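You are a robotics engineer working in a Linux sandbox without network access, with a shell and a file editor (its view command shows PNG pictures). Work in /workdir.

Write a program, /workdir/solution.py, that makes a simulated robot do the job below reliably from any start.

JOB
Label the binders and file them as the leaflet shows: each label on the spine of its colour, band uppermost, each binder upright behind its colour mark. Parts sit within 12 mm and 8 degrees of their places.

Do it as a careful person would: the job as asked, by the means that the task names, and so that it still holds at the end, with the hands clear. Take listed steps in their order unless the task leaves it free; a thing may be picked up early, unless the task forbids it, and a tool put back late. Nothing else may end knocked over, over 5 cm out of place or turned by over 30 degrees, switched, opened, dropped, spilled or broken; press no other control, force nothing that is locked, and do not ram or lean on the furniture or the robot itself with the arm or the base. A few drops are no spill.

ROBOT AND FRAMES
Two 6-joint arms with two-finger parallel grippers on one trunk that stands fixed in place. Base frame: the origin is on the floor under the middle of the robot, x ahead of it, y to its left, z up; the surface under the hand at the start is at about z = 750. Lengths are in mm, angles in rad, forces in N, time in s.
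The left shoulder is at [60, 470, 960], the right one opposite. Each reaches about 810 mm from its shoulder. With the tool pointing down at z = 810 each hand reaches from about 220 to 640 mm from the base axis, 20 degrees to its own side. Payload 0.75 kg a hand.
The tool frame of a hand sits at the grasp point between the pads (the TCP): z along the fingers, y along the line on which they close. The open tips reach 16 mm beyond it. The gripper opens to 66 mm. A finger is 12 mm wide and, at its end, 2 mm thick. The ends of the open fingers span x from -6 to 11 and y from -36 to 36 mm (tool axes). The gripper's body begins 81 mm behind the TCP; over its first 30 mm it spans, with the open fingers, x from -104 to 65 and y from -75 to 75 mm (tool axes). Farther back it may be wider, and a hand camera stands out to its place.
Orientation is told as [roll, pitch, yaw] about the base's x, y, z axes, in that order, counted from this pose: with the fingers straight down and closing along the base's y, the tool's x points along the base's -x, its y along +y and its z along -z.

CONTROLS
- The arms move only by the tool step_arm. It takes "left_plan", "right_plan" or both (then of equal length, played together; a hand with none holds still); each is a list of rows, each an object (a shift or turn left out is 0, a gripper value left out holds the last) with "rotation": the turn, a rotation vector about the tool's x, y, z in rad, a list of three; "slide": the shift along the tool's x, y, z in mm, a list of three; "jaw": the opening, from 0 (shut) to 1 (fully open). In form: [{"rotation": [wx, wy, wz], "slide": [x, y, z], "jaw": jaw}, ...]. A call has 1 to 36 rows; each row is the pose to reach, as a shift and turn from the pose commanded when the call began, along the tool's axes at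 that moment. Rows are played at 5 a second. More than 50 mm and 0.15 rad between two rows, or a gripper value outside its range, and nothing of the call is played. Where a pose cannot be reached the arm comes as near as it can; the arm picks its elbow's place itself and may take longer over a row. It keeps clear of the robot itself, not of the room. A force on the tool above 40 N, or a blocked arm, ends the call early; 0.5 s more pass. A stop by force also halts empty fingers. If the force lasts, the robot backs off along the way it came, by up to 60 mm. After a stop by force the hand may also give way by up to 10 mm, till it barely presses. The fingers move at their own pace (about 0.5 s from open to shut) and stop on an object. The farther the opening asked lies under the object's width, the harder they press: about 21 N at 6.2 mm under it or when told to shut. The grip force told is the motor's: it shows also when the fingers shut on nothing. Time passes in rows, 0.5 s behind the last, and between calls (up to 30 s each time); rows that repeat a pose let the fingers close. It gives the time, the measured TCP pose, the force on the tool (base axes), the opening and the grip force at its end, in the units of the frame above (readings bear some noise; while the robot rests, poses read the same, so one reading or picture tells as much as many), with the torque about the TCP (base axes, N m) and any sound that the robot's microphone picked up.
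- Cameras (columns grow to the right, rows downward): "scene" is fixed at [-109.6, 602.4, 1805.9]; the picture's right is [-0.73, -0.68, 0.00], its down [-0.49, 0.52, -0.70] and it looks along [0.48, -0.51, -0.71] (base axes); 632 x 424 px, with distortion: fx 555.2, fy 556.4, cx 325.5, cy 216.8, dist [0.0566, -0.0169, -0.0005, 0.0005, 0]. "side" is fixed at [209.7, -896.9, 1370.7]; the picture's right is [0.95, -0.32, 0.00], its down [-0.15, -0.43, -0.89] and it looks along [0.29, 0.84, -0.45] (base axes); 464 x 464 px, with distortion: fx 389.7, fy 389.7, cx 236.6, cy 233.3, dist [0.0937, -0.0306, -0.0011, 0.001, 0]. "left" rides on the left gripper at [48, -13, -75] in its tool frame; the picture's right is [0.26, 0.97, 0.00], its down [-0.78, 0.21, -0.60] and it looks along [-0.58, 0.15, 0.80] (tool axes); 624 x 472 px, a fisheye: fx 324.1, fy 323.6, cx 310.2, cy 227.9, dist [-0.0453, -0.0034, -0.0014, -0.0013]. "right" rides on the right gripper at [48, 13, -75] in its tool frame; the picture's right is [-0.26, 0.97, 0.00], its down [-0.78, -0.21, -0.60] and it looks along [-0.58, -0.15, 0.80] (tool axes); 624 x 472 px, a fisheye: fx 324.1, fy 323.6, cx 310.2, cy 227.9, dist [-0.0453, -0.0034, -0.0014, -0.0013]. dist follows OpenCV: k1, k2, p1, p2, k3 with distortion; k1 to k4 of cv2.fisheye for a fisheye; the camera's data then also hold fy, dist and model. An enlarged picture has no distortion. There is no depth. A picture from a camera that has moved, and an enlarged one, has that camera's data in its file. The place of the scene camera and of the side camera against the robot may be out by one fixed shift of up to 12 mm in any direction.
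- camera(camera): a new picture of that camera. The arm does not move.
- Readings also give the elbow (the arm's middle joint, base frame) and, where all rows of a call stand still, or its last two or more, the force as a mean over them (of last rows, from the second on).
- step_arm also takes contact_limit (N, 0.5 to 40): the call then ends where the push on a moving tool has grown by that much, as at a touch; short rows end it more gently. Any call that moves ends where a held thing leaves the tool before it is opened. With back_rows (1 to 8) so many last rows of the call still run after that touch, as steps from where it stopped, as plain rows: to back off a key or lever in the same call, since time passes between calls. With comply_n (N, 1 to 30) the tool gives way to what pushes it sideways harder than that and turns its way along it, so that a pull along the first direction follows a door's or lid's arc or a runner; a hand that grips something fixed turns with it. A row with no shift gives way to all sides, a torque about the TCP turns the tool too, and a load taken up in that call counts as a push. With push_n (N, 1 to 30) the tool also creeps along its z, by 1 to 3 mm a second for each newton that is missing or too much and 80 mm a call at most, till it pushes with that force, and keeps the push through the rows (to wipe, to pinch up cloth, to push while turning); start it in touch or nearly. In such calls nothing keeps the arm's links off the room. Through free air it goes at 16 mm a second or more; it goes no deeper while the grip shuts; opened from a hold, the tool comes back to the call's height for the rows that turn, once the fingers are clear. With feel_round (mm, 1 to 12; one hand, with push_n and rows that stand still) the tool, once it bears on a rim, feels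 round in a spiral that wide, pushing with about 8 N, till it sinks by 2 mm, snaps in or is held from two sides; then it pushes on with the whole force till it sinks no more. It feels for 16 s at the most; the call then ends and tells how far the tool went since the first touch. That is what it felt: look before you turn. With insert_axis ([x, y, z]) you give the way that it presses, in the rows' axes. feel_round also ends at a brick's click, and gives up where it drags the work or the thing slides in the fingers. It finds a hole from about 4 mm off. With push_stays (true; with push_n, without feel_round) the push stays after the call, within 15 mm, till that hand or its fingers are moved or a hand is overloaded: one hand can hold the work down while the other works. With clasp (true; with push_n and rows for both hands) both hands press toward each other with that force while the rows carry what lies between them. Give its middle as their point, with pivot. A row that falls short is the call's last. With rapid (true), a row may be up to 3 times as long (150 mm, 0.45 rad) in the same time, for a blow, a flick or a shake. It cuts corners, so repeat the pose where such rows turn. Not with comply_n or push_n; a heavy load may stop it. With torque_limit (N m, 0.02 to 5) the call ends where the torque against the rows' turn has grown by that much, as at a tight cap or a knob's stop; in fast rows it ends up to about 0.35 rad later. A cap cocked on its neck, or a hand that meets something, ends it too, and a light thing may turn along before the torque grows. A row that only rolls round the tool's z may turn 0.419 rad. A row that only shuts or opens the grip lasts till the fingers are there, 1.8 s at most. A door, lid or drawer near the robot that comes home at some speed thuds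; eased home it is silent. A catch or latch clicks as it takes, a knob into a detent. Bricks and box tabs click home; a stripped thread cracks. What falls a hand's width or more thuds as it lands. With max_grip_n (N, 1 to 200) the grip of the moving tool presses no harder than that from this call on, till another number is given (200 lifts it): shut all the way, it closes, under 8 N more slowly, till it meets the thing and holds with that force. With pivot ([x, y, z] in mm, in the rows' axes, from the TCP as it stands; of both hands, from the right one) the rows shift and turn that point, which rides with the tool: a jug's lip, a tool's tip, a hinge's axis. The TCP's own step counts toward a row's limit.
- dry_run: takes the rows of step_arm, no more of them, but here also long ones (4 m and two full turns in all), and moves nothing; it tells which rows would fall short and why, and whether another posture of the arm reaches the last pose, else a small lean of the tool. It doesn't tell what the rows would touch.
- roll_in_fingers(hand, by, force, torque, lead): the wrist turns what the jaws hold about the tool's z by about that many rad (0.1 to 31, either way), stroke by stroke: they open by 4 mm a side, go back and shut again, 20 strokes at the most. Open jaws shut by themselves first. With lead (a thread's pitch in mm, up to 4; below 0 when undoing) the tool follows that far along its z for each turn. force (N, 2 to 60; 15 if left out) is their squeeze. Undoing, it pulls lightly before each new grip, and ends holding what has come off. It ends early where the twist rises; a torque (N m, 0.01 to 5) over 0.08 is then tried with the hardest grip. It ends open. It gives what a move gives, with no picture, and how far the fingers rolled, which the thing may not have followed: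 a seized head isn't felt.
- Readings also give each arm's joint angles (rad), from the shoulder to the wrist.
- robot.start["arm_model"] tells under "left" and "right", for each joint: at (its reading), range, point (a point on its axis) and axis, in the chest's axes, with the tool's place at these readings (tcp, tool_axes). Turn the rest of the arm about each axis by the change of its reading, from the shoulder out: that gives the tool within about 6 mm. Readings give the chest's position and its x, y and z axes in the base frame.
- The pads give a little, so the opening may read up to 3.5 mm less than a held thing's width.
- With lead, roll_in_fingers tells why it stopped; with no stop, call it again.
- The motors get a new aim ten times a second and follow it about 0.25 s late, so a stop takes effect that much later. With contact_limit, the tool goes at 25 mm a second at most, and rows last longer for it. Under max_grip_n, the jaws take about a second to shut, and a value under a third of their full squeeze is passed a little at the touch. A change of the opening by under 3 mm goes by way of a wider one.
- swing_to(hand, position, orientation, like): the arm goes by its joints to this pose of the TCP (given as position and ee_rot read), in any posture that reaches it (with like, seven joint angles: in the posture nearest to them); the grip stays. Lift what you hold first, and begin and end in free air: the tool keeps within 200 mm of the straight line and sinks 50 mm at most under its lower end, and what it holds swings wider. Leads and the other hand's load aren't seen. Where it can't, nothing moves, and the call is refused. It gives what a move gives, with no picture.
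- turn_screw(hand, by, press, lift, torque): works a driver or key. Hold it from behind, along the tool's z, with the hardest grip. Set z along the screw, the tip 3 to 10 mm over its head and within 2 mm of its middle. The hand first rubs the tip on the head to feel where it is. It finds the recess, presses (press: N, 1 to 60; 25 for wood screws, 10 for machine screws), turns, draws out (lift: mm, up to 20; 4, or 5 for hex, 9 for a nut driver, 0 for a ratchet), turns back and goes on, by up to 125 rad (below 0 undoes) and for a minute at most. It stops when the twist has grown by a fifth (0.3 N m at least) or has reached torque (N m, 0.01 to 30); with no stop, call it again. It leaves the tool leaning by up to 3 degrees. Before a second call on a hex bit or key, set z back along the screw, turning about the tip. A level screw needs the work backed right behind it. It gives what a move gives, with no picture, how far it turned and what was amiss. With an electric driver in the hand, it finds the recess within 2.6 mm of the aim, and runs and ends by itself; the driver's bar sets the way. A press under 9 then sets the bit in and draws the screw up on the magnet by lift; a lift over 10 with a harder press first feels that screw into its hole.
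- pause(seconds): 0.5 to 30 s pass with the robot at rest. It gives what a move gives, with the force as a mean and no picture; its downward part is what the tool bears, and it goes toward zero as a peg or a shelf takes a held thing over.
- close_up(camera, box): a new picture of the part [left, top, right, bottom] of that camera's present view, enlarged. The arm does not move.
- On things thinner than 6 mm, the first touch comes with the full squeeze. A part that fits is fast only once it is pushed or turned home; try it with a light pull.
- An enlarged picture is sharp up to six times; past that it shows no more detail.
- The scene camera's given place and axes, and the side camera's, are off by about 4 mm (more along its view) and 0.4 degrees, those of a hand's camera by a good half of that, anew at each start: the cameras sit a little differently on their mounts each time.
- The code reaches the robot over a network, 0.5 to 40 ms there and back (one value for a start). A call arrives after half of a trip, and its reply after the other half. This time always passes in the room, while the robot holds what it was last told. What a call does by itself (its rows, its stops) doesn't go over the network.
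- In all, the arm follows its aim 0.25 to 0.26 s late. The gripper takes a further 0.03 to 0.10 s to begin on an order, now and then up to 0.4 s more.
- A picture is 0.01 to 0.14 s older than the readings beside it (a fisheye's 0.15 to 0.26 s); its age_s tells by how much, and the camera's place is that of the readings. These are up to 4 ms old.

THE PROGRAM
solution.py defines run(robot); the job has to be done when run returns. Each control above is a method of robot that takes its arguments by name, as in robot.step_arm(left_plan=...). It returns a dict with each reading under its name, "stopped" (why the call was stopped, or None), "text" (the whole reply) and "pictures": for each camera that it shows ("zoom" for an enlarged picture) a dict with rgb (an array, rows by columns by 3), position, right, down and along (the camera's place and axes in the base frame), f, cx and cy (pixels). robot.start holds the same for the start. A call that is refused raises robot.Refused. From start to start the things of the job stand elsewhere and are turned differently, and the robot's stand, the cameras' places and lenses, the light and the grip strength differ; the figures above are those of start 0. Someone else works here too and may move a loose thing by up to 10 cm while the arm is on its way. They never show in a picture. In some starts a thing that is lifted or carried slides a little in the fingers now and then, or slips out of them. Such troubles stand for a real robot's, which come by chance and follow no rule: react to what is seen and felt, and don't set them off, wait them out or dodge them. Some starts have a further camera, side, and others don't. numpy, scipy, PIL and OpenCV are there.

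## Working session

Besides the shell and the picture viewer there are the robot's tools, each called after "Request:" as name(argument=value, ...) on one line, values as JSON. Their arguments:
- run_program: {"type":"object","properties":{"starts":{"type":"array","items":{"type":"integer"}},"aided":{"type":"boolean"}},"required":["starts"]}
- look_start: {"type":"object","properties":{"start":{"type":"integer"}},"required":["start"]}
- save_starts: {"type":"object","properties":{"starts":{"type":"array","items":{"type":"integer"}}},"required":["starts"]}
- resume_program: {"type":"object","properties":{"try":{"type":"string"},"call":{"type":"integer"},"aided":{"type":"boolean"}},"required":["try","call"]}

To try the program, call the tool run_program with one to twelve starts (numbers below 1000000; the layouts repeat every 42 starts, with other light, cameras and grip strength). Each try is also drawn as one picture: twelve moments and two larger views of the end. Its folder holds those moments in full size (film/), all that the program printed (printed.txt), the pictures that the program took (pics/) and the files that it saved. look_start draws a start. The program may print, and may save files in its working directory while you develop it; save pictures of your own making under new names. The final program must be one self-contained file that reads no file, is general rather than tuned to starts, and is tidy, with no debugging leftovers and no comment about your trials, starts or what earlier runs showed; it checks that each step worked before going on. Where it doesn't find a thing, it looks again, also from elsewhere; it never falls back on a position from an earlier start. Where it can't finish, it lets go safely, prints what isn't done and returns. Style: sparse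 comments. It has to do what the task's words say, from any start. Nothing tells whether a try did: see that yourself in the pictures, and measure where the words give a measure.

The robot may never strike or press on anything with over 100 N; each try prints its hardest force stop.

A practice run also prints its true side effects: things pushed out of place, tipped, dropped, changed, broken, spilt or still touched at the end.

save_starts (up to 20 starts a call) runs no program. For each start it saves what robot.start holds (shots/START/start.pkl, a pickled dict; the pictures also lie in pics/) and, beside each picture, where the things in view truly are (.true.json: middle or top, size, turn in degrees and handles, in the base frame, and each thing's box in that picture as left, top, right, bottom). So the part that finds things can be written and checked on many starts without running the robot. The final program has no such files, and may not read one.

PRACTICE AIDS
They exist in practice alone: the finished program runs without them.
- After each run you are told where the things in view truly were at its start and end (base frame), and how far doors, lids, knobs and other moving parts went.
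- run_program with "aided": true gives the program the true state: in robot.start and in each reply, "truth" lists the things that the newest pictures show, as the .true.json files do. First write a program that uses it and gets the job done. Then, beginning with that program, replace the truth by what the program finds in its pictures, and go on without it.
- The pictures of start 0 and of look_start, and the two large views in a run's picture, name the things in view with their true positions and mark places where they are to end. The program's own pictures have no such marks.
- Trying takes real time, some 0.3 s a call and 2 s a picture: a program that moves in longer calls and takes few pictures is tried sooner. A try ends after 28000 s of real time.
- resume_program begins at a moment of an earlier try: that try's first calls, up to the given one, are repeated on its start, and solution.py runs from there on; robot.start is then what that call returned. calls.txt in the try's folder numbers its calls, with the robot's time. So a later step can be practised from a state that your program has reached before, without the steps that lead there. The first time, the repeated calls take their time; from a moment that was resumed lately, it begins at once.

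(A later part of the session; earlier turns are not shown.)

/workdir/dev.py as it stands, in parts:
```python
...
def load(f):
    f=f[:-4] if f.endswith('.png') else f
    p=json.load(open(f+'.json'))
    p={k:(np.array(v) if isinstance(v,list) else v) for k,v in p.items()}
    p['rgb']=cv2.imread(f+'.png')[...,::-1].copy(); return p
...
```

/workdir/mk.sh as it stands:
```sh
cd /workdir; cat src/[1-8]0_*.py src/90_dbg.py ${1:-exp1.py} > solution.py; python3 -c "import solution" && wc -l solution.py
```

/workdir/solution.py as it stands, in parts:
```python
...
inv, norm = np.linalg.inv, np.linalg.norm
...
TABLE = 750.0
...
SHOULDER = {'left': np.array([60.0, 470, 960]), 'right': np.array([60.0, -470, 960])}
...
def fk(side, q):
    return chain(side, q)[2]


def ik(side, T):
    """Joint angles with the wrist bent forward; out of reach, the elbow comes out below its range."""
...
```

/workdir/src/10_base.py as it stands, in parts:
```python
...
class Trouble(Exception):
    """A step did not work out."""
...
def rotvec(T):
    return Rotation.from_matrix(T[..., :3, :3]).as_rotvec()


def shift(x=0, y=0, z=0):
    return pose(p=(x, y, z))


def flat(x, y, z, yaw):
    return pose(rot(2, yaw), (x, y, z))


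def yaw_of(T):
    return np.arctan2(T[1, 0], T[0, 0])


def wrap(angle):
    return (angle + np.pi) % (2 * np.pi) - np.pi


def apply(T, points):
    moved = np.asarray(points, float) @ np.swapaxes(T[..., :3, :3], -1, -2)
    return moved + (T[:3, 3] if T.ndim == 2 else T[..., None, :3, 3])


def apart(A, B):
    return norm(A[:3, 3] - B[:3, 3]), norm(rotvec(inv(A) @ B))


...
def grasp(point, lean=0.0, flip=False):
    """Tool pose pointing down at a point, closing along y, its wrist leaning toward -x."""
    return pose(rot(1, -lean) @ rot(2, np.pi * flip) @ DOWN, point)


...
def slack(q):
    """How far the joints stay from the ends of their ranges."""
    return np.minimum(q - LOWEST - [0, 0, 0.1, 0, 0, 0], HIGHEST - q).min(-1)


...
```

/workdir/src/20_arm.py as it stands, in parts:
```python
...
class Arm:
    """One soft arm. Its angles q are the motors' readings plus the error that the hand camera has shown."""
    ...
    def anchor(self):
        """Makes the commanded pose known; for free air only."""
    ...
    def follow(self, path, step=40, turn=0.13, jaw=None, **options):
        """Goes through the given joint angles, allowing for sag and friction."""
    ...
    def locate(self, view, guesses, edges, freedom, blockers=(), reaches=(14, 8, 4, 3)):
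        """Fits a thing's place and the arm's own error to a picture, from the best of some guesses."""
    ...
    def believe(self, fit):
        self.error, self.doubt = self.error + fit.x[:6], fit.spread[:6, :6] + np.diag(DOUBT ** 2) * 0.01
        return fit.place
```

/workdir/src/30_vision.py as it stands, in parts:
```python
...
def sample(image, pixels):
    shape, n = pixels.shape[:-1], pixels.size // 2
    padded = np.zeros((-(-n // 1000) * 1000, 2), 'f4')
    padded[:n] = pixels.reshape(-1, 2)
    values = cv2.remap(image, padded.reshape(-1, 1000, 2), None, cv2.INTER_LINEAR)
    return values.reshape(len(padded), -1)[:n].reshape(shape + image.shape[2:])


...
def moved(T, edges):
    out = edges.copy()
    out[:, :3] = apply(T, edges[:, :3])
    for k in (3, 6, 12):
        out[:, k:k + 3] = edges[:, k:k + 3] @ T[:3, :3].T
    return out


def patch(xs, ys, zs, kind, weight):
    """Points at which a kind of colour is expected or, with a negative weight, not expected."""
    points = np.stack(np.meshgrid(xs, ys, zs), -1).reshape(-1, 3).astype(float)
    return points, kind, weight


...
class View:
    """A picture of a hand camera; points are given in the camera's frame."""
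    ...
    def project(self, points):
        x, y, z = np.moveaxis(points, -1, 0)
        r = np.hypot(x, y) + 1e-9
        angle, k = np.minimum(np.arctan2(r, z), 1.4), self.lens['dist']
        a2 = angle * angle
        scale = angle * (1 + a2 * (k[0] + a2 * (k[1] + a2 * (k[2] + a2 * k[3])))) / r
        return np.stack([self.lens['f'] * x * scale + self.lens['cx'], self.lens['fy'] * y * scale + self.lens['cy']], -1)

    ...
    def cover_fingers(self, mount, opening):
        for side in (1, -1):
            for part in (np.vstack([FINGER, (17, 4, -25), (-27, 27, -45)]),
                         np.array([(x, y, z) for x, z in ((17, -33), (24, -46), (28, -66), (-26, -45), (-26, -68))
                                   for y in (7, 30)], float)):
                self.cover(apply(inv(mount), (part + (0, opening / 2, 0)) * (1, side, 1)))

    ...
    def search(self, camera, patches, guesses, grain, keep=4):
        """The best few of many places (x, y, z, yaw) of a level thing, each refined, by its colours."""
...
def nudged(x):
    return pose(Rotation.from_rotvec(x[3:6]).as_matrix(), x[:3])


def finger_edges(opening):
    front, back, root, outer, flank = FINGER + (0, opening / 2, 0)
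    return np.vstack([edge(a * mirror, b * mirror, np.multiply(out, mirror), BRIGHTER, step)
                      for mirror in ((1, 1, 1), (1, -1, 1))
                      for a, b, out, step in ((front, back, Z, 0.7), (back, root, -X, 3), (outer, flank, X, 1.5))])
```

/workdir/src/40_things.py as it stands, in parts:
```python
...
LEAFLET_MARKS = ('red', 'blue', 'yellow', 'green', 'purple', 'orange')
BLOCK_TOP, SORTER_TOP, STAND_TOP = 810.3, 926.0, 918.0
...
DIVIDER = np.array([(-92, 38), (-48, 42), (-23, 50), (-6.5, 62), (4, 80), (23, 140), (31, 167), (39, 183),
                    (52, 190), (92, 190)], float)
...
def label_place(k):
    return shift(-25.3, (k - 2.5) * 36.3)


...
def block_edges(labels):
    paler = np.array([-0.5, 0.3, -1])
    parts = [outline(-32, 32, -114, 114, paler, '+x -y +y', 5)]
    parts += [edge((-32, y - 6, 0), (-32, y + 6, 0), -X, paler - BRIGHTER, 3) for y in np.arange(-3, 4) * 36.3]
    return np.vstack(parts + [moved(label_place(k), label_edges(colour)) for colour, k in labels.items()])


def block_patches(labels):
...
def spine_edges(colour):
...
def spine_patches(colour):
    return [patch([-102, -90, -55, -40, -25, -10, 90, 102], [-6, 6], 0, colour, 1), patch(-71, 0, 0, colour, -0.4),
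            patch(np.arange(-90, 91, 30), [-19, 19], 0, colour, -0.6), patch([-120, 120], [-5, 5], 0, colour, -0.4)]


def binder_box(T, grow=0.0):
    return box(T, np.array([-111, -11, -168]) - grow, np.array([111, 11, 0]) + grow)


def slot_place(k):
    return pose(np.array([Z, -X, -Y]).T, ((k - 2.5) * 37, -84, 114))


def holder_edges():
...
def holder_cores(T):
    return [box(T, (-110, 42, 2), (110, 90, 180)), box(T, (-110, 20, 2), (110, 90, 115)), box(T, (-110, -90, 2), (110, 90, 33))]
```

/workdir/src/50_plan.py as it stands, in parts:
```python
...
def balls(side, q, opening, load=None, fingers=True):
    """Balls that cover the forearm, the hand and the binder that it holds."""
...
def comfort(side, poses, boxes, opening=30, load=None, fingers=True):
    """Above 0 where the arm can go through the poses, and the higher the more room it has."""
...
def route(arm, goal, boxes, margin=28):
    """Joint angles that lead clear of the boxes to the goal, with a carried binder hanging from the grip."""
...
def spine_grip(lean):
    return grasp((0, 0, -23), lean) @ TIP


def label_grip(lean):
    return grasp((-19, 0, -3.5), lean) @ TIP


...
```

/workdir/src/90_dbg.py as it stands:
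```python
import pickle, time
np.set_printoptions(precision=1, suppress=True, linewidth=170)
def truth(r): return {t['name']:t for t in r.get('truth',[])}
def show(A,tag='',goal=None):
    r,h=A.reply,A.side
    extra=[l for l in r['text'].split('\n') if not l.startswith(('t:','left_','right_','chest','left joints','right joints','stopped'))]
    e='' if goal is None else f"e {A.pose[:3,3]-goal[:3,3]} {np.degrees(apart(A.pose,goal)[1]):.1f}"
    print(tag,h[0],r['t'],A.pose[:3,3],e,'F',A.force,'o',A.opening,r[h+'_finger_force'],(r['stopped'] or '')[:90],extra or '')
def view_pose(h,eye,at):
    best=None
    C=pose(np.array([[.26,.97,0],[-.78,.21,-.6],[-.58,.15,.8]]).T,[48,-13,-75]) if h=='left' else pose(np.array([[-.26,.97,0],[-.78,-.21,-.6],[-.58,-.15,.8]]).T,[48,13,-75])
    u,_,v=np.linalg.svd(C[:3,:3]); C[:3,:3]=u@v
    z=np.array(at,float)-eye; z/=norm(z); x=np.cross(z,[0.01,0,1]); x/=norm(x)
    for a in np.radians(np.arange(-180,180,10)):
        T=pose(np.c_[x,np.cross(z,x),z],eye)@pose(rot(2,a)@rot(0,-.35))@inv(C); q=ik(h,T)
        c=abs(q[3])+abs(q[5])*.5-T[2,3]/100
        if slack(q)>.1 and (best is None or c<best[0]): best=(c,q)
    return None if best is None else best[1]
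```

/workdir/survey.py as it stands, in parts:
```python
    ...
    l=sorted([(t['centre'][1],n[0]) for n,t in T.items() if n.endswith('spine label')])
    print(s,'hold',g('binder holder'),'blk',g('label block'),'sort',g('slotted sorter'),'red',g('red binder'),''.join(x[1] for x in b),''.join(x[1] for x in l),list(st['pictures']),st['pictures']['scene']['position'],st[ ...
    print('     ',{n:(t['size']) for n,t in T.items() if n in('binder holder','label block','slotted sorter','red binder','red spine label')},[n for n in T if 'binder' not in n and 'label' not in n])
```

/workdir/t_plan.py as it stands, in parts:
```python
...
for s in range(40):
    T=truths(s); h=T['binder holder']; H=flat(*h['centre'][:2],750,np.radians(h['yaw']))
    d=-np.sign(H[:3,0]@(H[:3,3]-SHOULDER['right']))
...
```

```bash
cd /workdir; cat > src/60_scene.py <<'E'
# -------------------------------------------------------------------- scene

SURVEYS = {
    'binders': [(370, 280, 1190, 0, 0.1), (370, 180, 1180, 0, 0.1), (370, 400, 1180, 0, 0.1), (300, 300, 1130, 0, 0.35)],
    'block': [(340, -90, 1100, 0.3, 0.05), (330, -30, 1090, 0.3, 0.0), (380, -180, 1120, 0.2, 0.2)],
    'holder': [(370, -400, 1220, 0, 0.2), (380, -330, 1210, 0, 0.25), (400, -490, 1210, 0, 0.25), (300, -400, 1150, 0, 0.3)]}
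REST = {'left': grasp((330, 430, 1170), 0.2), 'right': grasp((330, -470, 1180), 0.2)}


def grid(xs, ys, z, yaws):
    return np.stack(np.meshgrid(xs, ys, z, yaws), -1).reshape(-1, 4)


def around(T, far, grain, turn, turn_step):
    steps, turns = np.arange(-far, far + 1, grain), np.arange(-turn, turn + 1e-6, turn_step)
    return grid(T[0, 3] + steps, T[1, 3] + steps, T[2, 3], yaw_of(T) + turns)


def level(T, z):
    return flat(T[0, 3], T[1, 3], z, yaw_of(T))


class Scene:
    """Where things are, as the hand cameras last showed them."""

    def __init__(self, robot):
        self.robot = robot
        self.arms = {side: Arm(robot, side) for side in SHOULDER}
        self.left, self.right = self.arms['left'], self.arms['right']
        self.block = self.holder = self.sorter = None
        self.binders, self.labels, self.filed = {}, {}, set()
        self.marks = {colour: k for k, colour in enumerate(LEAFLET_MARKS)}

    def obstacles(self, without=()):
        boxes = list(ROOM)
        if self.sorter is not None and 'sorter' not in without:
            boxes.append(box(self.sorter, (-90, -142, 0), (90, 142, 50)))
        if self.block is not None and 'block' not in without:
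            boxes += [box(self.block, (-33, -115, -60), (33, 115, 0)), box(self.block, (-59, -100, -2), (0, 100, 0))]
        if self.holder is not None and 'holder' not in without:
            boxes += [box(self.holder, (-112.5, y, 0), (112.5, 92, z)) for y, z in ((-92, 48), (-23, 80), (4, 140), (23, 190))]
        boxes += [binder_box(T) for colour, T in self.binders.items() if colour not in without and colour not in self.filed]
        return boxes + [binder_box(self.slot(colour), 3) for colour in self.filed if colour not in without]

    def slot(self, colour):
        return self.holder @ slot_place(self.marks[colour])

    def go(self, arm, goal, jaw=None, without=()):
        other = self.right if arm is self.left else self.left
        boxes = self.obstacles(without)
        centres, radii = balls(other.side, other.q[None], other.opening)
        boxes += [box(shift(*c), -np.full(3, r), np.full(3, r)) for c, r in zip(centres[0, 9:], radii[9:])]
        q = ik(arm.side, goal)
        if slack(q) < -0.04:
            raise Trouble(f'the {arm.side} arm does not reach there')
        pace = (40, 0.13) if arm.load is None else (30, 0.1)
        if not arm.follow(route(arm, q, boxes), *pace, jaw=jaw):
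            raise Trouble(f'the {arm.side} arm was stopped: {arm.reply["stopped"]}')

    def rest(self, arm):
        if apart(arm.pose, REST[arm.side])[0] > 60:
            self.go(arm, REST[arm.side])

    def survey_views(self, arm, thing):
        for x, y, z, yaw, lean in SURVEYS[thing]:
            self.go(arm, flat(x, y, z, yaw) @ grasp((0, 0, 0), lean), jaw=66)
            yield arm.view()

    def calibrate(self, arm):
        """Finds how the camera sits on the hand from the outline of the open fingers."""
        side, best = arm.side, None
        for x, y, yaw in ((300, 330, 0.9), (290, 230, 1.2), (300, 420, 0.0)):
            sign = 1 if side == 'left' else -1
            self.go(arm, flat(x, sign * y, 1080, -sign * yaw) @ grasp((0, 0, 0), -0.3), jaw=66)
            fit = arm.view(fingers=True).fit(finger_edges(arm.opening), lambda x: inv(MOUNT[side] @ nudged(x)),
                                             np.diag(np.square([2, 2, 3, 0.004, 0.004, 0.004])), (22, 12, 6, 3))
            DBG('mount', side, fit.x[:3], round(fit.share, 2))
            if best is None or fit.share > best.share:
                best = fit
            if best.share > 0.8:
                break
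        arm.mount = MOUNT[side] @ nudged(best.x)

    def blockers(self, without=()):
        boxes = [binder_box(T, -1) for colour, T in self.binders.items() if colour not in without and colour not in self.filed]
        return boxes + [binder_box(self.slot(colour), 5) for colour in self.filed if colour not in without]

    def see_binder(self, arm, view, colour, height, places=None):
        """Looks for a binder that stands spine up: where it was, then around there."""
        edges, was = spine_edges(colour), self.binders.get(colour)
        freedom = (25, 15, 0.7, 0.03, 0.004, 0.08)
        for wide in (False, True):
            if wide:
                places = around(was, 120, 8, 0.6, 0.075) if places is None else places
                found = view.search(arm.pose @ arm.mount, spine_patches(colour), places, 8)
                guesses = [flat(*place[:2], height, place[3]) for place in found]
            else:
                guesses = [] if was is None else [level(was, height)]
            fit = arm.locate(view, guesses, edges, freedom, self.blockers((colour,)))
            if fit is None:
                continue
            ring = norm(fit.edges[:, :2] - (-71, 0), axis=1) < 8
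            DBG('binder', colour, wide, fit.count, round(fit.share, 2), fit.agree[ring].sum(), view=view, fit=fit, arm=arm, name=colour + ' binder')
            if fit.count >= 45 and fit.share > 0.55 and fit.agree[ring].sum() >= 14:
                self.binders[colour] = level(arm.believe(fit), height)
                return True
        return False

    def find_binders(self, colours):
        places = grid(np.arange(330, 660, 8), np.arange(20, 620, 8), SORTER_TOP, np.arange(-0.8, 0.81, 0.08))
        missing = list(colours)
        for colour in colours:
            self.binders.pop(colour, None)
        for view in self.survey_views(self.left, 'binders'):
            missing = [c for c in missing if not self.see_binder(self.left, view, c, SORTER_TOP, places)]
            if not missing:
                break
        return missing

    def read_labels(self, arm, view, block):
        """Which colour lies in which of the block's rows."""
        colours = list(LEAFLET_MARKS)
        bands = np.array([apply(block @ label_place(k), patch([20, 24, 28], [-4, 0, 4], 0, '', 0)[0]) for k in range(6)])
        pixels = view.project(apply(inv(arm.pose @ arm.mount), bands))
        seen = np.median(sample(view.lab, pixels), axis=1)
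        misfit = np.abs(wrap(np.arctan2(seen[:, 2], seen[:, 1])[:, None] - np.radians([TINTS[c][2] for c in colours])))
        shown = sample(view.clear, pixels).all(1)
        rows, picks = linear_sum_assignment(misfit ** 2 * shown[:, None])
        if shown.sum() >= 5 and misfit[rows, picks][shown].max() < 0.45:
            return {colours[j]: k for k, j in zip(rows, picks)}
        return None

    def see_block(self, arm, view, places=None):
        for wide in (False, True):
            if wide:
                places = around(self.block, 120, 8, 0.6, 0.075) if places is None else places
                found = view.search(arm.pose @ arm.mount, block_patches(self.labels), places, 8)
                guesses = [flat(*place[:2], BLOCK_TOP, place[3]) for place in found]
            else:
                guesses = [] if self.block is None else [self.block]
            labels = self.labels
            if self.block is None and wide:
                labels = self.read_labels(arm, view, flat(*found[0]))
                if labels is None:
                    return False
            fit = arm.locate(view, guesses, block_edges(labels), (20, 20, 0.3, 0.002, 0.002, 0.08), self.blockers())
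            if fit is None:
                continue
            DBG('block', wide, fit.count, round(fit.share, 2), view=view, fit=fit, arm=arm, name='label block')
            if fit.count >= 50 and fit.share > 0.6:
                self.block, self.labels = level(arm.believe(fit), BLOCK_TOP), labels
                return True
        return False

    def find_block(self):
        places = grid(np.arange(300, 690, 8), np.arange(-300, 200, 8), BLOCK_TOP, np.arange(-1.0, 1.01, 0.08))
        if not any(self.see_block(self.right, view, places) for view in self.survey_views(self.right, 'block')):
            raise Trouble('the label block is not to be seen')

    def see_holder(self, view, places=None):
        arm, edges = self.right, holder_edges()
        for wide in (False, True):
            if wide:
                places = around(self.holder, 120, 12, 0.6, 0.1) if places is None else places
                found = view.search(arm.pose @ arm.mount, holder_patches(), places, 12, keep=12)
                guesses = [flat(*place[:2], TABLE, place[3]) for place in found]
            else:
                guesses = [] if self.holder is None else [self.holder]

            def blockers(T):
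                return holder_cores(T) + [binder_box(T @ slot_place(self.marks[c]), 6) for c in self.filed]

            fit = arm.locate(view, guesses, edges, (20, 20, 0.3, 0.002, 0.002, 0.08), blockers)
            if fit is None:
                continue
            DBG('holder', wide, fit.count, round(fit.share, 2), view=view, fit=fit, arm=arm, name='binder holder')
            if fit.count >= 70 and fit.share > 0.62:
                self.holder = level(arm.believe(fit), TABLE)
                return True
        return False

    def find_holder(self):
        places = grid(np.arange(350, 760, 12), np.arange(-640, -190, 12), TABLE, np.arange(-np.pi, np.pi, 0.13))
        if not any(self.see_holder(view, places) for view in self.survey_views(self.right, 'holder')):
            raise Trouble('the holder is not to be seen')


E
cat >> src/40_things.py <<'E'
def holder_patches():
    """Its body is dark; just outside its outline, the part of each side that faces away is not."""
    rim = [(x, y, z) for x in (-105, 105) for y, z in DIVIDER[[0, 1, 3, 5, 8, 9]] * (0.92, 0.93)]
    body = rim + [(x, y, z) for x in (-100, -50, 0, 50, 100) for y, z in ((-84, 30), (84, 180), (84, 8), (0, 60))]
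    beyond = [(x * 1.2, y, z) for x, y, z in rim] + [(x, y, z) for x in (-100, -50, 0, 50, 100) for y, z in ((-112, 40), (108, 195))]
    beyond += [(x, y, 0) for x in (-130, 130) for y in (-80, 0, 80)] + [(x, y, 0) for x in (-90, 0, 90) for y in (-110, 110)]
    return [(np.array(body, float), 'dark', 1), (np.array(beyond, float), 'dark', -0.75)]


E
cat >> src/90_dbg.py <<'E'
LOG=[]; TRUE={}; VERBOSE=True
def DBG(*a,view=None,fit=None,arm=None,name=None):
    extra=''
    if view is not None:
        LOG.append(dict(tag=a,pic={k:v for k,v in view.lens.items() if k!='rgb'},n=getattr(view,'n',None),side=arm.side,motors=arm.motors.copy(),q=arm.q,opening=arm.opening,mount=arm.mount,load=arm.load,place=fit.place,x=fit.x,edges=fit.edges.astype('f4'),shown=fit.shown,agree=fit.agree,true=dict(TRUE),name=name))
        t=TRUE.get(name)
        if t: extra=f"| err {fit.place[:2,3]-t['centre'][:2]} {np.degrees(wrap(yaw_of(fit.place)-np.radians(t['yaw']+(0 if 'holder' in name else 90)))):.1f}"
        extra+=f" #{view.n}"
    if VERBOSE: print(*a,extra)
class Spy:
    def __init__(s,robot): s.r=robot; s.start=robot.start; s.Refused=robot.Refused; s.n=0; TRUE.update(truth(robot.start))
    def __getattr__(s,k):
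        def call(**kw):
            s.n+=1; r=getattr(s.r,k)(**kw)
            if k=='camera':
                TRUE.update(truth(r))
                for p in r['pictures'].values(): p['n']=s.n
            return r
        return call
View.n=property(lambda v:v.lens.get('n'))
def tell(*names):
    print('   true',*[(n,TRUE[n]['centre'],TRUE[n]['yaw'],TRUE[n]['tilt']) for n in names if n in TRUE])
def dump(): pickle.dump(LOG,open('log.pkl','wb'))
E
cat > exp1.py <<'E'
def run(robot):
    S=Scene(Spy(robot))
    try:
        for a in S.arms.values(): a.anchor()
        S.calibrate(S.left); print(S.find_binders(LEAFLET_MARKS))
        S.calibrate(S.right); S.find_holder(); S.find_block(); print(S.labels)
        S.rest(S.right)
        for c in ('yellow','orange','blue'):
            for z in (90,35):
                S.go(S.left,shift(z=z)@S.binders[c]@spine_grip(.4),jaw=40); S.see_binder(S.left,S.left.view(),c,SORTER_TOP)
        S.rest(S.left)
        for c in ('green','purple','yellow'):
            L=S.block@label_place(S.labels[c])
            _,side,l=max((min(comfort(a,[L@label_grip(l),shift(z=60)@L@label_grip(l)],S.obstacles(('block',))),.5)-l/10,a,l) for a in('left','right') for l in np.radians([15,22,30,37,45]))
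            A=S.arms[side]; S.rest(S.arms['left' if side=='right' else 'right'])
            for z in (60,22):
                S.go(A,shift(z=z)@S.block@label_place(S.labels[c])@label_grip(l),jaw=30); S.see_block(A,A.view())
    finally: dump()
E
bash mk.sh
```

```text
946 solution.py
```

Request:
run_program(starts=[2,8,13,34], aided=true)

```text
start 2: the program ran to its end; ended at 56 s after 58 calls; force stops 0; side effects: none; picture: runs/021_start2/film.png
truly, at the start (base frame, mm): binder holder middle [607.0, -451.0, 845.0], turned 0.0 degrees; red binder middle [500.0, 246.0, 842.0], turned -63.0 degrees; red spine label middle [387.0, -52.0, 810.0], turned -72.0 degrees; blue binder middle [441.0, 364.0, 842.0], turned -63.0 degrees; blue spine label middle [421.0, -155.0, 810.0], turned -72.0 degrees; yellow binder middle [540.0, 167.0, 842.0], turned -63.0 degrees; yellow spine label middle [376.0, -18.0, 810.0], turned -72.0 degrees; green binder middle [461.0, 325.0, 842.0], turned -63.0 degrees; green spine label middle [432.0, -189.0, 810.0], turned -72.0 degrees; purple binder middle [520.0, 207.0, 842.0], turned -63.0 degrees; purple spine label middle [398.0, -86.0, 810.0], turned -72.0 degrees; orange binder middle [481.0, 285.0, 842.0], turned -63.0 degrees; orange spine label middle [409.0, -121.0, 810.0], turned -72.0 degrees; label block middle [428.0, -96.0, 780.0], turned -72.0 degrees; leaflet middle [666.0, -136.0, 889.0], turned -102.0 degrees; slotted sorter middle [490.0, 266.0, 775.0], turned -63.0 degrees
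truly, at the end (base frame, mm): binder holder middle [607.0, -451.0, 845.0], turned 0.0 degrees; red binder middle [500.0, 246.0, 842.0], turned -63.0 degrees; red spine label middle [387.0, -52.0, 810.0], turned -72.0 degrees; blue binder middle [441.0, 364.0, 842.0], turned -63.0 degrees; blue spine label middle [421.0, -155.0, 810.0], turned -72.0 degrees; yellow binder middle [540.0, 167.0, 842.0], turned -63.0 degrees; yellow spine label middle [376.0, -18.0, 810.0], turned -72.0 degrees; green binder middle [461.0, 325.0, 842.0], turned -63.0 degrees; green spine label middle [432.0, -189.0, 810.0], turned -72.0 degrees; purple binder middle [520.0, 207.0, 842.0], turned -63.0 degrees; purple spine label middle [398.0, -86.0, 810.0], turned -72.0 degrees; orange binder middle [481.0, 285.0, 842.0], turned -63.0 degrees; orange spine label middle [409.0, -121.0, 810.0], turned -72.0 degrees; label block middle [428.0, -96.0, 780.0], turned -72.0 degrees; leaflet middle [666.0, -136.0, 889.0], turned -102.0 degrees; slotted sorter middle [490.0, 266.0, 775.0], turned -63.0 degrees
mount left [ 1.6 -1.2  2.1] 0.83 
binder red True 114 0.72 27 | err [-1.6 -0.1] 0.2 #8
binder blue True 158 1.0 32 | err [-1.7  0.9] -0.2 #8
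binder yellow True 123 0.99 32 | err [-1.8  2.9] 0.7 #8
binder green True 158 1.0 32 | err [-1.   1.7] -0.0 #8
binder purple True 144 0.91 32 | err [-1.6  3.4] 0.5 #8
binder orange True 137 0.87 32 | err [-1.1  4.7] 0.0 #8
[]
mount right [-0.2 -1.1 -0.4] 0.66 
mount right [-0.3 -1.1 -0.5] 0.91 
holder True 421 0.66 | err [ -2.9 -18. ] -2.4 #17
block True 415 1.0 | err [  3.8 -10.1] -2.4 #20
{'green': np.int64(0), 'blue': np.int64(1), 'orange': np.int64(2), 'purple': np.int64(3), 'red': np.int64(4), 'yellow': np.int64(5)}
binder yellow False 80 1.0 0 | err [-0.6  2.8] -0.1 #24
binder yellow True 81 1.0 0 | err [0.4 3.7] -0.3 #24
binder yellow False 91 1.0 0 | err [0.8 3.4] -0.2 #27
binder yellow True 91 1.0 0 | err [2.3 4.3] -0.3 #27
binder orange False 79 1.0 0 | err [-1.2  2.8] -0.1 #30
binder orange True 79 1.0 0 | err [-0.2  3.4] -0.0 #30
binder orange False 89 1.0 0 | err [2.7 4.2] -0.2 #33
binder orange True 89 1.0 0 | err [3.9 4.8] -0.3 #33
binder blue False 81 1.0 0 | err [0.1 2.1] -0.1 #36
binder blue True 82 1.0 0 | err [1.6 3.4] -0.2 #36
binder blue False 92 1.0 0 | err [1.7 2.7] -0.2 #39
binder blue True 92 1.0 0 | err [2.3 3.1] -0.0 #39
block False 312 0.93 | err [ 7.2 -5.5] -1.7 #43
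block False 233 0.93 | err [ 6.4 -5.7] -1.6 #46
block False 329 0.93 | err [ 5.2 -7. ] -1.7 #49
block False 236 0.9 | err [ 5.1 -6.7] -1.6 #52
block False 352 0.95 | err [ 4.8 -7.8] -1.7 #55
block False 276 0.93 | err [ 4.6 -7.3] -1.6 #58

start 8: the program ran to its end; ended at 71 s after 68 calls; force stops 0; side effects: lb binder yellow is still touched; picture: runs/021_start8/film.png
truly, at the start (base frame, mm): binder holder middle [637.0, -385.0, 845.0], turned -133.0 degrees; red binder middle [561.0, 258.0, 842.0], turned -91.0 degrees; red spine label middle [503.0, 63.0, 810.0], turned -114.0 degrees; blue binder middle [562.0, 390.0, 842.0], turned -91.0 degrees; blue spine label middle [458.0, -36.0, 810.0], turned -114.0 degrees; yellow binder middle [560.0, 170.0, 842.0], turned -91.0 degrees; yellow spine label middle [518.0, 96.0, 810.0], turned -114.0 degrees; green binder middle [562.0, 346.0, 842.0], turned -91.0 degrees; green spine label middle [443.0, -68.0, 810.0], turned -114.0 degrees; purple binder middle [560.0, 214.0, 842.0], turned -91.0 degrees; purple spine label middle [488.0, 30.0, 810.0], turned -114.0 degrees; orange binder middle [561.0, 302.0, 842.0], turned -91.0 degrees; orange spine label middle [473.0, -3.0, 810.0], turned -114.0 degrees; thumb cap middle [500.0, 790.0, 758.0], turned -90.0 degrees; lower shell middle [510.0, 604.0, 760.0], turned -90.0 degrees; battery cover middle [620.0, 603.0, 757.0], turned -90.0 degrees
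truly, at the end (base frame, mm): binder holder middle [637.0, -385.0, 845.0], turned -133.0 degrees; red binder middle [561.0, 258.0, 842.0], turned -91.0 degrees; red spine label middle [503.0, 63.0, 810.0], turned -114.0 degrees; blue binder middle [562.0, 390.0, 842.0], turned -91.0 degrees; blue spine label middle [458.0, -36.0, 810.0], turned -114.0 degrees; yellow binder middle [564.0, 169.0, 842.0], turned -91.0 degrees; yellow spine label middle [518.0, 96.0, 810.0], turned -114.0 degrees; green binder middle [562.0, 346.0, 842.0], turned -91.0 degrees; green spine label middle [443.0, -68.0, 810.0], turned -114.0 degrees; purple binder middle [560.0, 214.0, 842.0], turned -91.0 degrees; purple spine label middle [488.0, 30.0, 810.0], turned -114.0 degrees; orange binder middle [561.0, 302.0, 842.0], turned -91.0 degrees; orange spine label middle [473.0, -3.0, 810.0], turned -114.0 degrees; label block middle [504.0, 3.0, 780.0], turned -114.0 degrees; slotted sorter middle [561.0, 280.0, 775.0], turned -91.0 degrees; leaflet middle [768.0, 21.0, 889.0], turned -90.0 degrees
mount left [-1.9 -0.9 -0.6] 0.75 
mount left [-1.9 -0.8 -0.6] 0.45 
mount left [-1.9 -0.8 -0.6] 0.92 
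binder red True 158 1.0 32 | err [-0.8 -0. ] 2.6 #14
binder blue True 157 0.99 31 | err [-6.  -0.5] 2.7 #14
binder yellow True 26 0.3 6 | err [ 11.8 -36.6] 28.0 #14
binder green True 157 0.99 32 | err [-3.6 -0.3] 2.4 #14
binder purple True 154 1.0 32 | err [3.7 1.5] 2.7 #14
binder orange True 157 0.99 32 | err [-0.6  0.2] 2.5 #14
binder yellow True 158 1.0 32 | err [ 0.9 -0. ] 2.7 #17
[]
mount right [-1.2  1.  -1.8] 0.73 
mount right [-1.2  1.  -1.9] 0.88 
holder True 505 0.81 | err [ -0.8 -16.6] -2.4 #26
block True 384 1.0 | err [  8.7 -14.2] -3.1 #29
{'green': np.int64(0), 'blue': np.int64(1), 'orange': np.int64(2), 'purple': np.int64(3), 'red': np.int64(4), 'yellow': np.int64(5)}
binder yellow False 77 1.0 0 | err [-0.7 -3.1] 2.4 #33
binder yellow True 79 1.0 0 | err [ 0.6 -2.9] 2.4 #33
binder yellow False 89 1.0 0 | err [ 1.3 -1.6] 2.4 #36
binder yellow True 89 1.0 0 | err [ 2.2 -1.5] 2.4 #36
binder orange False 81 1.0 0 | err [-0.  -2.5] 2.5 #39
binder orange True 81 1.0 0 | err [ 1.  -2.4] 2.4 #39
binder orange False 90 1.0 0 | err [ 1.9 -0.8] 2.7 #42
binder orange True 91 1.0 0 | err [ 2.3 -0.8] 2.6 #42
binder blue False 85 1.0 0 | err [ 2.9 -1.3] 2.8 #45
binder blue True 85 1.0 0 | err [ 4.3 -1.1] 2.8 #45
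binder blue False 94 1.0 0 | err [1.5 0.2] 2.9 #48
binder blue True 95 0.99 0 | err [3.  0.4] 2.8 #48
block False 109 0.32 | err [  2.6 -15.8] -2.7 #52
block True 300 0.94 | err [ 7.3 -5.8] -3.1 #52
block False 229 0.93 | err [ 6.7 -5.3] -3.2 #55
block False 366 0.94 | err [1.6 2.1] 1.3 #59
block False 252 0.91 | err [1.4 2.9] 1.3 #62
block False 316 0.94 | err [2.2 1.6] 0.7 #65
block False 314 0.94 | err [2.2 1.3] 0.4 #68

start 13: the program ran to its end; ended at 65 s after 67 calls; force stops 0; side effects: none; picture: runs/021_start13/film.png
truly, at the start (base frame, mm): binder holder middle [521.0, -465.0, 845.0], turned 142.0 degrees; red binder middle [451.0, 215.0, 842.0], turned -77.0 degrees; red spine label middle [410.0, -29.0, 810.0], turned -86.0 degrees; blue binder middle [421.0, 344.0, 842.0], turned -77.0 degrees; blue spine label middle [417.0, -137.0, 810.0], turned -86.0 degrees; yellow binder middle [471.0, 129.0, 842.0], turned -77.0 degrees; yellow spine label middle [407.0, 7.0, 810.0], turned -86.0 degrees; green binder middle [431.0, 301.0, 842.0], turned -77.0 degrees; green spine label middle [420.0, -173.0, 810.0], turned -86.0 degrees; purple binder middle [461.0, 172.0, 842.0], turned -77.0 degrees; purple spine label middle [412.0, -65.0, 810.0], turned -86.0 degrees; orange binder middle [441.0, 258.0, 842.0], turned -77.0 degrees; orange spine label middle [415.0, -101.0, 810.0], turned -86.0 degrees; label block middle [439.0, -81.0, 780.0], turned -86.0 degrees; slotted sorter middle [446.0, 237.0, 775.0], turned -77.0 degrees; leaflet middle [691.0, -102.0, 889.0], turned -95.0 degrees
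truly, at the end (base frame, mm): binder holder middle [485.0, -511.0, 845.0], turned 141.0 degrees; red binder middle [451.0, 215.0, 842.0], turned -77.0 degrees; red spine label middle [410.0, -29.0, 810.0], turned -86.0 degrees; blue binder middle [421.0, 344.0, 842.0], turned -77.0 degrees; blue spine label middle [417.0, -137.0, 810.0], turned -86.0 degrees; yellow binder middle [471.0, 129.0, 842.0], turned -77.0 degrees; yellow spine label middle [407.0, 7.0, 810.0], turned -86.0 degrees; green binder middle [431.0, 301.0, 842.0], turned -77.0 degrees; green spine label middle [420.0, -173.0, 810.0], turned -86.0 degrees; purple binder middle [461.0, 172.0, 842.0], turned -77.0 degrees; purple spine label middle [412.0, -65.0, 810.0], turned -86.0 degrees; orange binder middle [441.0, 258.0, 842.0], turned -77.0 degrees; orange spine label middle [415.0, -101.0, 810.0], turned -86.0 degrees; label block middle [439.0, -81.0, 780.0], turned -86.0 degrees; slotted sorter middle [446.0, 237.0, 775.0], turned -77.0 degrees; leaflet middle [691.0, -102.0, 889.0], turned -95.0 degrees
mount left [ 0.9 -1.5  0.5] 0.75 
mount left [ 0.8 -1.5  0.7] 0.51 
mount left [ 0.8 -1.4  0. ] 0.64 
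binder red True 150 0.95 32 | err [4.4 9.7] -2.8 #14
binder blue True 149 0.94 32 | err [12.6  8.7] -2.5 #14
binder yellow True 110 1.0 32 | err [-1.1 11.1] -3.4 #14
binder green True 158 1.0 32 | err [9.6 7. ] -2.7 #14
binder purple True 141 1.0 32 | err [2.1 8.6] -3.1 #14
binder orange True 158 1.0 32 | err [7. 7.] -2.8 #14
[]
mount right [-0.2 -0.9  3.3] 0.59 
mount right [-0.3 -0.6  2.6] 0.93 
holder True 386 0.62 | err [-1.  -0.6] -1.1 #23
holder True 434 0.69 | err [-3.4 -1.7] -1.1 #26
block True 414 1.0 | err [-1.  -1.5] -1.0 #29
{'green': np.int64(0), 'blue': np.int64(1), 'orange': np.int64(2), 'purple': np.int64(3), 'red': np.int64(4), 'yellow': np.int64(5)}
binder yellow False 38 0.46 0 | err [-2.6 20.7] -3.9 #33
binder yellow True 80 0.99 0 | err [5.4 2.1] -4.2 #33
binder yellow False 43 0.47 0 | err [-2.1 18.1] -4.1 #36
binder yellow True 72 0.9 0 | err [ 8.6 -0.4] -4.6 #36
binder orange False 77 1.0 0 | err [2.7 3.5] -4.6 #39
binder orange True 77 1.0 0 | err [3.  3.6] -4.8 #39
binder orange False 3 0.03 0 | err [ 1.3 10.7] -2.2 #42
binder orange True 85 0.99 0 | err [4.1 0.1] -5.0 #42
binder blue False 75 1.0 0 | err [4.6 4.8] -4.6 #45
binder blue True 75 1.0 0 | err [4.1 5. ] -4.8 #45
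binder blue False 83 1.0 0 | err [4.1 1.3] -4.8 #48
binder blue True 83 1.0 0 | err [3.7 0.9] -5.0 #48
block False 309 0.94 | err [0.2 0.6] -0.9 #52
block False 211 0.92 | err [-0.2  0.7] -0.7 #55
block False 329 0.93 | err [-1.9 -0.9] -0.7 #58
block False 235 0.9 | err [-1.8 -0.6] -0.7 #61
block False 346 0.94 | err [-2.8 -1.6] -0.9 #64
block False 274 0.93 | err [-2.5 -1. ] -0.9 #67

start 34: the program ran to its end; ended at 64 s after 67 calls; force stops 0; side effects: lb binder yellow is still touched; picture: runs/021_start34/film.png
truly, at the start (base frame, mm): binder holder middle [565.0, -316.0, 845.0], turned -124.0 degrees; red binder middle [523.0, 371.0, 842.0], turned -82.0 degrees; red spine label middle [538.0, 141.0, 810.0], turned -127.0 degrees; blue binder middle [504.0, 502.0, 842.0], turned -82.0 degrees; blue spine label middle [473.0, 55.0, 810.0], turned -127.0 degrees; yellow binder middle [535.0, 284.0, 842.0], turned -82.0 degrees; yellow spine label middle [560.0, 170.0, 810.0], turned -127.0 degrees; green binder middle [510.0, 458.0, 842.0], turned -82.0 degrees; green spine label middle [452.0, 26.0, 810.0], turned -127.0 degrees; purple binder middle [529.0, 327.0, 842.0], turned -82.0 degrees; purple spine label middle [517.0, 112.0, 810.0], turned -127.0 degrees; orange binder middle [517.0, 415.0, 842.0], turned -82.0 degrees; orange spine label middle [495.0, 83.0, 810.0], turned -127.0 degrees; label block middle [526.0, 83.0, 780.0], turned -127.0 degrees; leaflet middle [698.0, 43.0, 889.0], turned -90.0 degrees; slotted sorter middle [520.0, 393.0, 775.0], turned -82.0 degrees
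truly, at the end (base frame, mm): binder holder middle [565.0, -316.0, 845.0], turned -124.0 degrees; red binder middle [523.0, 371.0, 842.0], turned -82.0 degrees; red spine label middle [538.0, 141.0, 810.0], turned -127.0 degrees; blue binder middle [504.0, 502.0, 842.0], turned -82.0 degrees; blue spine label middle [473.0, 55.0, 810.0], turned -127.0 degrees; yellow binder middle [537.0, 279.0, 842.0], turned -82.0 degrees; yellow spine label middle [560.0, 170.0, 810.0], turned -127.0 degrees; green binder middle [511.0, 458.0, 842.0], turned -82.0 degrees; green spine label middle [452.0, 26.0, 810.0], turned -127.0 degrees; purple binder middle [529.0, 327.0, 842.0], turned -82.0 degrees; purple spine label middle [517.0, 112.0, 810.0], turned -127.0 degrees; orange binder middle [517.0, 414.0, 842.0], turned -82.0 degrees; orange spine label middle [495.0, 83.0, 810.0], turned -127.0 degrees; label block middle [526.0, 83.0, 780.0], turned -127.0 degrees; leaflet middle [698.0, 43.0, 889.0], turned -90.0 degrees; slotted sorter middle [520.0, 393.0, 775.0], turned -82.0 degrees
mount left [-0.6 -0.7  2.7] 0.62 
mount left [-0.6 -0.7  2.6] 0.66 
mount left [-0.5 -0.8  2.8] 0.82 
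binder red True 158 1.0 32 | err [  3. -27.] -1.9 #14
binder blue True 97 0.92 29 | err [  4. -32.] -1.9 #14
binder yellow True 156 0.99 32 | err [ -0.2 -30.6] -3.0 #14
binder green True 143 0.92 32 | err [  4.3 -34.3] -3.6 #14
binder purple True 158 1.0 32 | err [  1.2 -30.1] -2.9 #14
binder orange True 125 0.79 32 | err [  3.4 -33.3] -3.4 #14
[]
mount right [ 0.7 -0.5  3. ] 0.74 
mount right [ 0.8 -0.5  3.1] 0.69 
mount right [ 0.7 -0.5  3.2] 0.9 
holder True 399 0.74 | err [-3.7 -7.9] -2.6 #26
block True 217 0.96 | err [ 14.  -13.9] -2.2 #29
{'green': np.int64(0), 'blue': np.int64(1), 'orange': np.int64(2), 'purple': np.int64(3), 'red': np.int64(4), 'yellow': np.int64(5)}
binder yellow False 16 0.2 0 | err [  1.  -26.5] -2.0 #33
binder yellow True 18 0.11 7 | err [108.5  -1.5] -17.7 #33
binder yellow False 7 0.08 0 | err [ -0.1 -32.6] -0.8 #36
binder yellow True 95 1.0 10 | err [-0.1 -4.2] -1.4 #36
binder orange False 9 0.11 0 | err [  9.4 -28.3] -5.1 #39
binder orange True 86 1.0 0 | err [ 4.6 -8.4] -0.6 #39
binder orange False 79 1.0 0 | err [ 10.3 -44.7] -0.6 #42
binder orange True 87 0.8 1 | err [12.8 -2.4] 0.1 #42
binder blue False 34 0.42 0 | err [  3.4 -28.3] -0.8 #45
binder blue True 92 1.0 0 | err [13.4 -3.9] -0.2 #45
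binder blue False 7 0.08 0 | err [ -2.2 -37.3] -2.6 #48
binder blue True 94 0.95 11 | err [-2.9 -0.4] -0.6 #48
block False 69 0.19 | err [  4.7 -21.5] -3.0 #52
block True 362 0.93 | err [5.3 3.1] -1.7 #52
block False 244 0.89 | err [4.3 3.8] -1.7 #55
block False 342 0.93 | err [0.8 6.2] -1.6 #58
block False 244 0.89 | err [0.2 6.4] -1.6 #61
block False 296 0.94 | err [-0.6  7.3] -0.3 #64
block False 240 0.94 | err [1.2 7.2] 0.1 #67
```

```bash
cd /workdir; python3 - <<'E'
s=open('src/90_dbg.py').read()
s=s.replace("    if VERBOSE: print(*a,extra)","    print(*a,extra,file=OUT,flush=True)").replace("LOG=[];","OUT=open('dbg.txt','w') if __name__!='__main__' and 'workdir' not in __import__('os').getcwd()[-8:] else None; LOG=[];")
s=s.replace("    print(tag,h[0],r['t']","    DBG(tag,h[0],r['t']").replace("    print('   true'","    DBG('   true'")
open('src/90_dbg.py','w').write(s)
E
cat >> dev.py <<'E'
def logview(d,e):
    p=dict(e['pic']); p['rgb']=cv2.imread(f"{d}/pics/{e['n']:03d}_{e['side']}.png")[...,::-1].copy()
    v=View(p); v.cover_fingers(e['mount'],e['opening']); return v
def trueplace(t,n):
    if 'holder' in n: return flat(*t['centre'][:2],750,np.radians(t['yaw']))
    return flat(*t['centre'][:2],BLOCK_TOP if 'block' in n else t['foot_top_z'][1],np.radians(t['yaw']+90))
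E
cat > fit_err.py <<'E'
exec(open('/workdir/dev.py').read())
np.set_printoptions(precision=0)
for d in sorted(glob.glob('runs/021*')):
    L=pickle.load(open(d+'/log.pkl','rb')); by={}
    for e in L:
        if e['agree'].sum()/max(1,e['shown'].sum())>.65 and e['name'] in e['true']: by.setdefault(e['n'],{})[e['name']]=e
    for n,es in by.items():
        e=list(es.values())[-1]; v=logview(d,e)
        if 'binder' in e['name'] and 'holder' not in e['name'] and len(es)<3: continue
        E=np.vstack([moved(trueplace(x['true'][k],k),x['edges'].astype(float)) for k,x in es.items()])
        C=trueplace(e['true'][e['name']],e['name'])@inv(e['place'])@fk(e['side'],e['q']+e['x'][:6])
        f=v.fit(E,lambda x:inv(C@nudged(x)@e['mount']),np.diag(np.square([30,30,30,.1,.1,.1])),(12,6,3,3))
        T=C@nudged(f.x); R=fk(e['side'],e['motors'])
        print(d[9:],e['side'][0],n,e['name'][:8],round(f.share,2),'dq',1000*(ik(e['side'],T)-e['motors']),'dp',T[:3,3]-R[:3,3],'dr',1000*rotvec(T@inv(R)),'q',np.degrees(e['motors']))
E
python3 fit_err.py
```

```text
[ WARN:0@0.311] global loadsave.cpp:275 findDecoder imread_('runs/021_start13/pics/014_left.png'): can't open/read file: check file path/integrity
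Traceback (most recent call last):
  File "/workdir/fit_err.py", line 8, in <module>
    e=list(es.values())[-1]; v=logview(d,e)
                               ~~~~~~~^^^^^
  File "<string>", line 45, in logview
TypeError: 'NoneType' object is not subscriptable
```

```bash
cd /workdir; ls runs/021_start13/pics | head -20 | tr '\n' ' '; ls runs/021_start13/pics | wc -l; grep -n camera runs/021_start13/calls.txt | head -5; ls runs/021_start2/pics | tr '\n' ' '
```

```text
000_left.json 000_left.png 000_right.json 000_right.png 000_scene.json 000_scene.png 000_side.json 000_side.png 005_left.json 005_left.png 009_left.json 009_left.png 012_left.json 012_left.png 016_left.json 016_left.png 020_right.json 020_right.png 023_right.json 023_right.png 50
5:5 4.7 s camera
8:8 7.0 s camera
11:11 10.8 s camera
14:14 13.4 s camera
17:17 18.1 s camera
000_left.json 000_left.png 000_right.json 000_right.png 000_scene.json 000_scene.png 000_side.json 000_side.png 005_left.json 005_left.png 009_left.json 009_left.png 013_right.json 013_right.png 016_right.json 016_right.png 020_right.json 020_right.png 023_right.json 023_right.png 028_left.json 028_left.png 032_left.json 032_left.png 035_left.json 035_left.png 038_left.json 038_left.png 042_left.json 042_left.png 045_left.json 045_left.png 050_right.json 050_right.png 054_right.json 054_right.png 057_right.json 057_right.png 060_right.json 060_right.png 064_right.json 064_right.png 067_right.json 067_right.png 
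```

```bash
cd /workdir; python3 - <<'E'
s=open('dev.py').read()
s=s.replace("""cv2.imread(f"{d}/pics/{e['n']:03d}_{e['side']}.png")""","cv2.imread(picfile(d,e['n']))")
s+='''
def picfile(d,n):
    calls=[int(l.split()[0]) for l in open(d+'/calls.txt') if l.split()[-1:]==['camera']]
    fs=[f for f in sorted(glob.glob(d+'/pics/*.png'),key=lambda f:int(os.path.basename(f).split('_')[0])) if '/000_' not in f]
    return fs[calls.index(n)]
'''
open('dev.py','w').write(s)
E
python3 fit_err.py
```

```text
start13 l 14 orange b 0.97 dq [ 40.  -6.   6. -68.   9. -34.] dp [-2.  4.  0.] dr [-49.  40.  43.] q [-33.   4.  59.   4. 112. -32.]
start13 r 26 binder h 0.69 dq [ -2.  -1. -11.   4.  10. -23.] dp [-1. -1.  3.] dr [-2.  0. 21.] q [ 27.  -4.  66.  -7. 105.  25.]
start13 r 29 label bl 1.0 dq [  1.   1.  -6.  -2.  10. -20.] dp [-1. -1.  1.] dr [-5.  0. 21.] q [ 54.  24.  48.  -2. 105.  37.]
start13 r 52 label bl 0.94 dq [ -3.  -2.   4.  -5.   0. -21.] dp [ 1. -2. -0.] dr [-10.  -2.  20.] q [ 46.  18. 102. -14.  49.  51.]
start13 r 55 label bl 0.92 dq [ -2.  -0.   2.  -9.   2. -17.] dp [ 1. -2. -0.] dr [-12.  -3.  19.] q [ 45.  22. 104. -14.  43.  52.]
start13 r 58 label bl 0.93 dq [ -3.   4.  -7.  -1.  10. -23.] dp [ 1. -1. -0.] dr [-13.   2.  18.] q [ 55.  32.  79. -13.  60.  58.]
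start13 r 61 label bl 0.89 dq [ -1.   2.  -1. -10.   2. -16.] dp [ 1. -1. -1.] dr [-13.  -6.  19.] q [ 55.  34.  82. -14.  54.  60.]
start13 r 64 label bl 0.94 dq [ -1.   5.  -9.  -3.   9. -23.] dp [ 1. -1. -0.] dr [-12.  -2.  20.] q [ 60.  44.  57. -13.  70.  60.]
start13 r 67 label bl 0.93 dq [ -1.   1.   1.  -7.  -0. -20.] dp [ 1. -1. -1.] dr [-10.  -6.  21.] q [ 60.  46.  60. -14.  65.  62.]
start2 l 8 orange b 0.89 dq [ -6.  -6.  10.  13. -16.  -8.] dp [ 1. -1. -0.] dr [  2. -17.   7.] q [-33.   4.  60.   3. 111. -32.]
start2 r 17 binder h 0.69 dq [ 60.  13. -24. -76.  11. -18.] dp [1. 5. 4.] dr [-66. -17.  38.] q [ 14.  -8.  68.  -3. 109.  13.]
start2 r 20 label bl 1.0 dq [ 28. -19.  28. -64. -26. -46.] dp [-1.  0.  1.] dr [-23. -62.  55.] q [ 54.  25.  48.   2. 105.  38.]
start2 r 43 label bl 0.94 dq [ 21.  -3.   9. -67. -18. -38.] dp [1. 1. 0.] dr [-44. -47.  95.] q [ 39.  16. 106.  -5.  45.  30.]
start2 r 46 label bl 0.94 dq [ 20.   2.   2. -65. -10. -40.] dp [1. 2. 0.] dr [-44. -41.  99.] q [ 39.  20. 107.  -6.  39.  31.]
start2 r 49 label bl 0.92 dq [ 19.   4.  -4. -60.  -5. -46.] dp [2. 2. 1.] dr [-39. -50.  90.] q [52. 25. 90. -7. 53. 44.]
start2 r 52 label bl 0.91 dq [ 21.   2.   3. -69. -14. -36.] dp [1. 3. 0.] dr [-36. -55.  94.] q [52. 28. 93. -9. 47. 45.]
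start2 r 55 label bl 0.95 dq [ 21.   5.  -4. -64.  -5. -42.] dp [1. 3. 1.] dr [-35. -58.  84.] q [59. 33. 76. -8. 60. 49.]
start2 r 58 label bl 0.93 dq [ 21.   3.  -1. -64.  -9. -40.] dp [1. 3. 1.] dr [-32. -57.  89.] q [59. 36. 79. -9. 54. 51.]
start34 l 14 orange b 0.92 dq [-41.  30. -27.  86.  29. -32.] dp [ 3. -1. -2.] dr [ 78. -18.  32.] q [-34.   3.  61.   3. 112. -32.]
start34 r 26 binder h 0.69 dq [ -55.  125. -212.   47.  106.  -78.] dp [22. -5. 16.] dr [22. 26. 45.] q [ 14.  -7.  67.  -3. 109.  13.]
start34 r 29 label bl 0.96 dq [ 35. -14.  11. -19. -31.  -9.] dp [-9. 10.  4.] dr [ 17. -35.  39.] q [ 54.  24.  49.  -2. 105.  37.]
start34 l 52 label bl 0.94 dq [-23.  16. -22.  76.  24. -24.] dp [ 0. -0. -2.] dr [ 57. -42. -15.] q [-50.  42.  61.   3.  63. -13.]
start34 l 55 label bl 0.89 dq [-22.  15. -17.  76.  18. -24.] dp [-0. -0. -3.] dr [ 54. -40. -26.] q [-49.  41.  70.   0.  53. -14.]
start34 l 58 label bl 0.92 dq [-22.  16. -23.  74.  26. -23.] dp [-0. -0. -3.] dr [ 63. -23. -22.] q [-37.  36.  71.  -4.  57.   0.]
start34 l 61 label bl 0.89 dq [-23.  14. -18.  77.  20. -24.] dp [-0. -1. -3.] dr [ 60. -26. -30.] q [-37.  38.  76.  -4.  51.   0.]
start34 l 64 label bl 0.94 dq [-22.  13. -15.  81.  14. -32.] dp [-4. -7. -5.] dr [ 48.  -9. -44.] q [-27.  26.  96. -21.  21.  24.]
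start34 l 67 label bl 0.94 dq [-22.   6.   3.  53.  -8.  -6.] dp [-6. -8. -4.] dr [ 37. -19. -46.] q [-28.  27.  97. -23.  14.  27.]
start8 l 14 orange b 0.99 dq [ 7.  1. -4. 13.  5. 59.] dp [2. 4. 1.] dr [ 17.  -4. -46.] q [-33.   3.  60.   3. 112. -32.]
start8 r 26 binder h 0.8 dq [ 14.  -2. -19.   4.   1. -25.] dp [-1.  5.  6.] dr [  3. -18.  41.] q [ 15.  -8.  67.  -3. 109.  13.]
start8 r 29 label bl 1.0 dq [  9. -16.  19.   3. -26. -43.] dp [-3.  4.  2.] dr [ 18. -12.  54.] q [ 55.  25.  48.  -2. 105.  37.]
start8 r 52 label bl 0.94 dq [  4. -14.  23.  -1. -30. -39.] dp [-1.  2.  1.] dr [ 8. -7. 49.] q [ 53.  40.  64. -15.  73.  83.]
start8 r 55 label bl 0.93 dq [  3. -14.  25.  -0. -32. -39.] dp [-1.  2.  0.] dr [ 8. -6. 50.] q [ 53.  44.  63. -16.  71.  85.]
start8 l 59 label bl 0.93 dq [-4.  4. -7. 20.  4. 38.] dp [1. 0. 0.] dr [ 23. -19. -43.] q [-48.  47.  51.   5.  68. -23.]
start8 l 62 label bl 0.91 dq [-6.  2.  0. 26. -5. 34.] dp [ 1. -0. -0.] dr [ 22. -24. -46.] q [-48.  47.  58.   6.  61. -29.]
start8 l 65 label bl 0.94 dq [-6. -1.  4. 31. -4. 29.] dp [0. 0. 0.] dr [ 33. -25. -46.] q [-43.  31.  86.  16.  36. -33.]
start8 l 68 label bl 0.94 dq [-7. -2.  7. 38. -7. 21.] dp [-0. -0.  0.] dr [ 33. -28. -44.] q [-43.  32.  87.  18.  31. -35.]
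```

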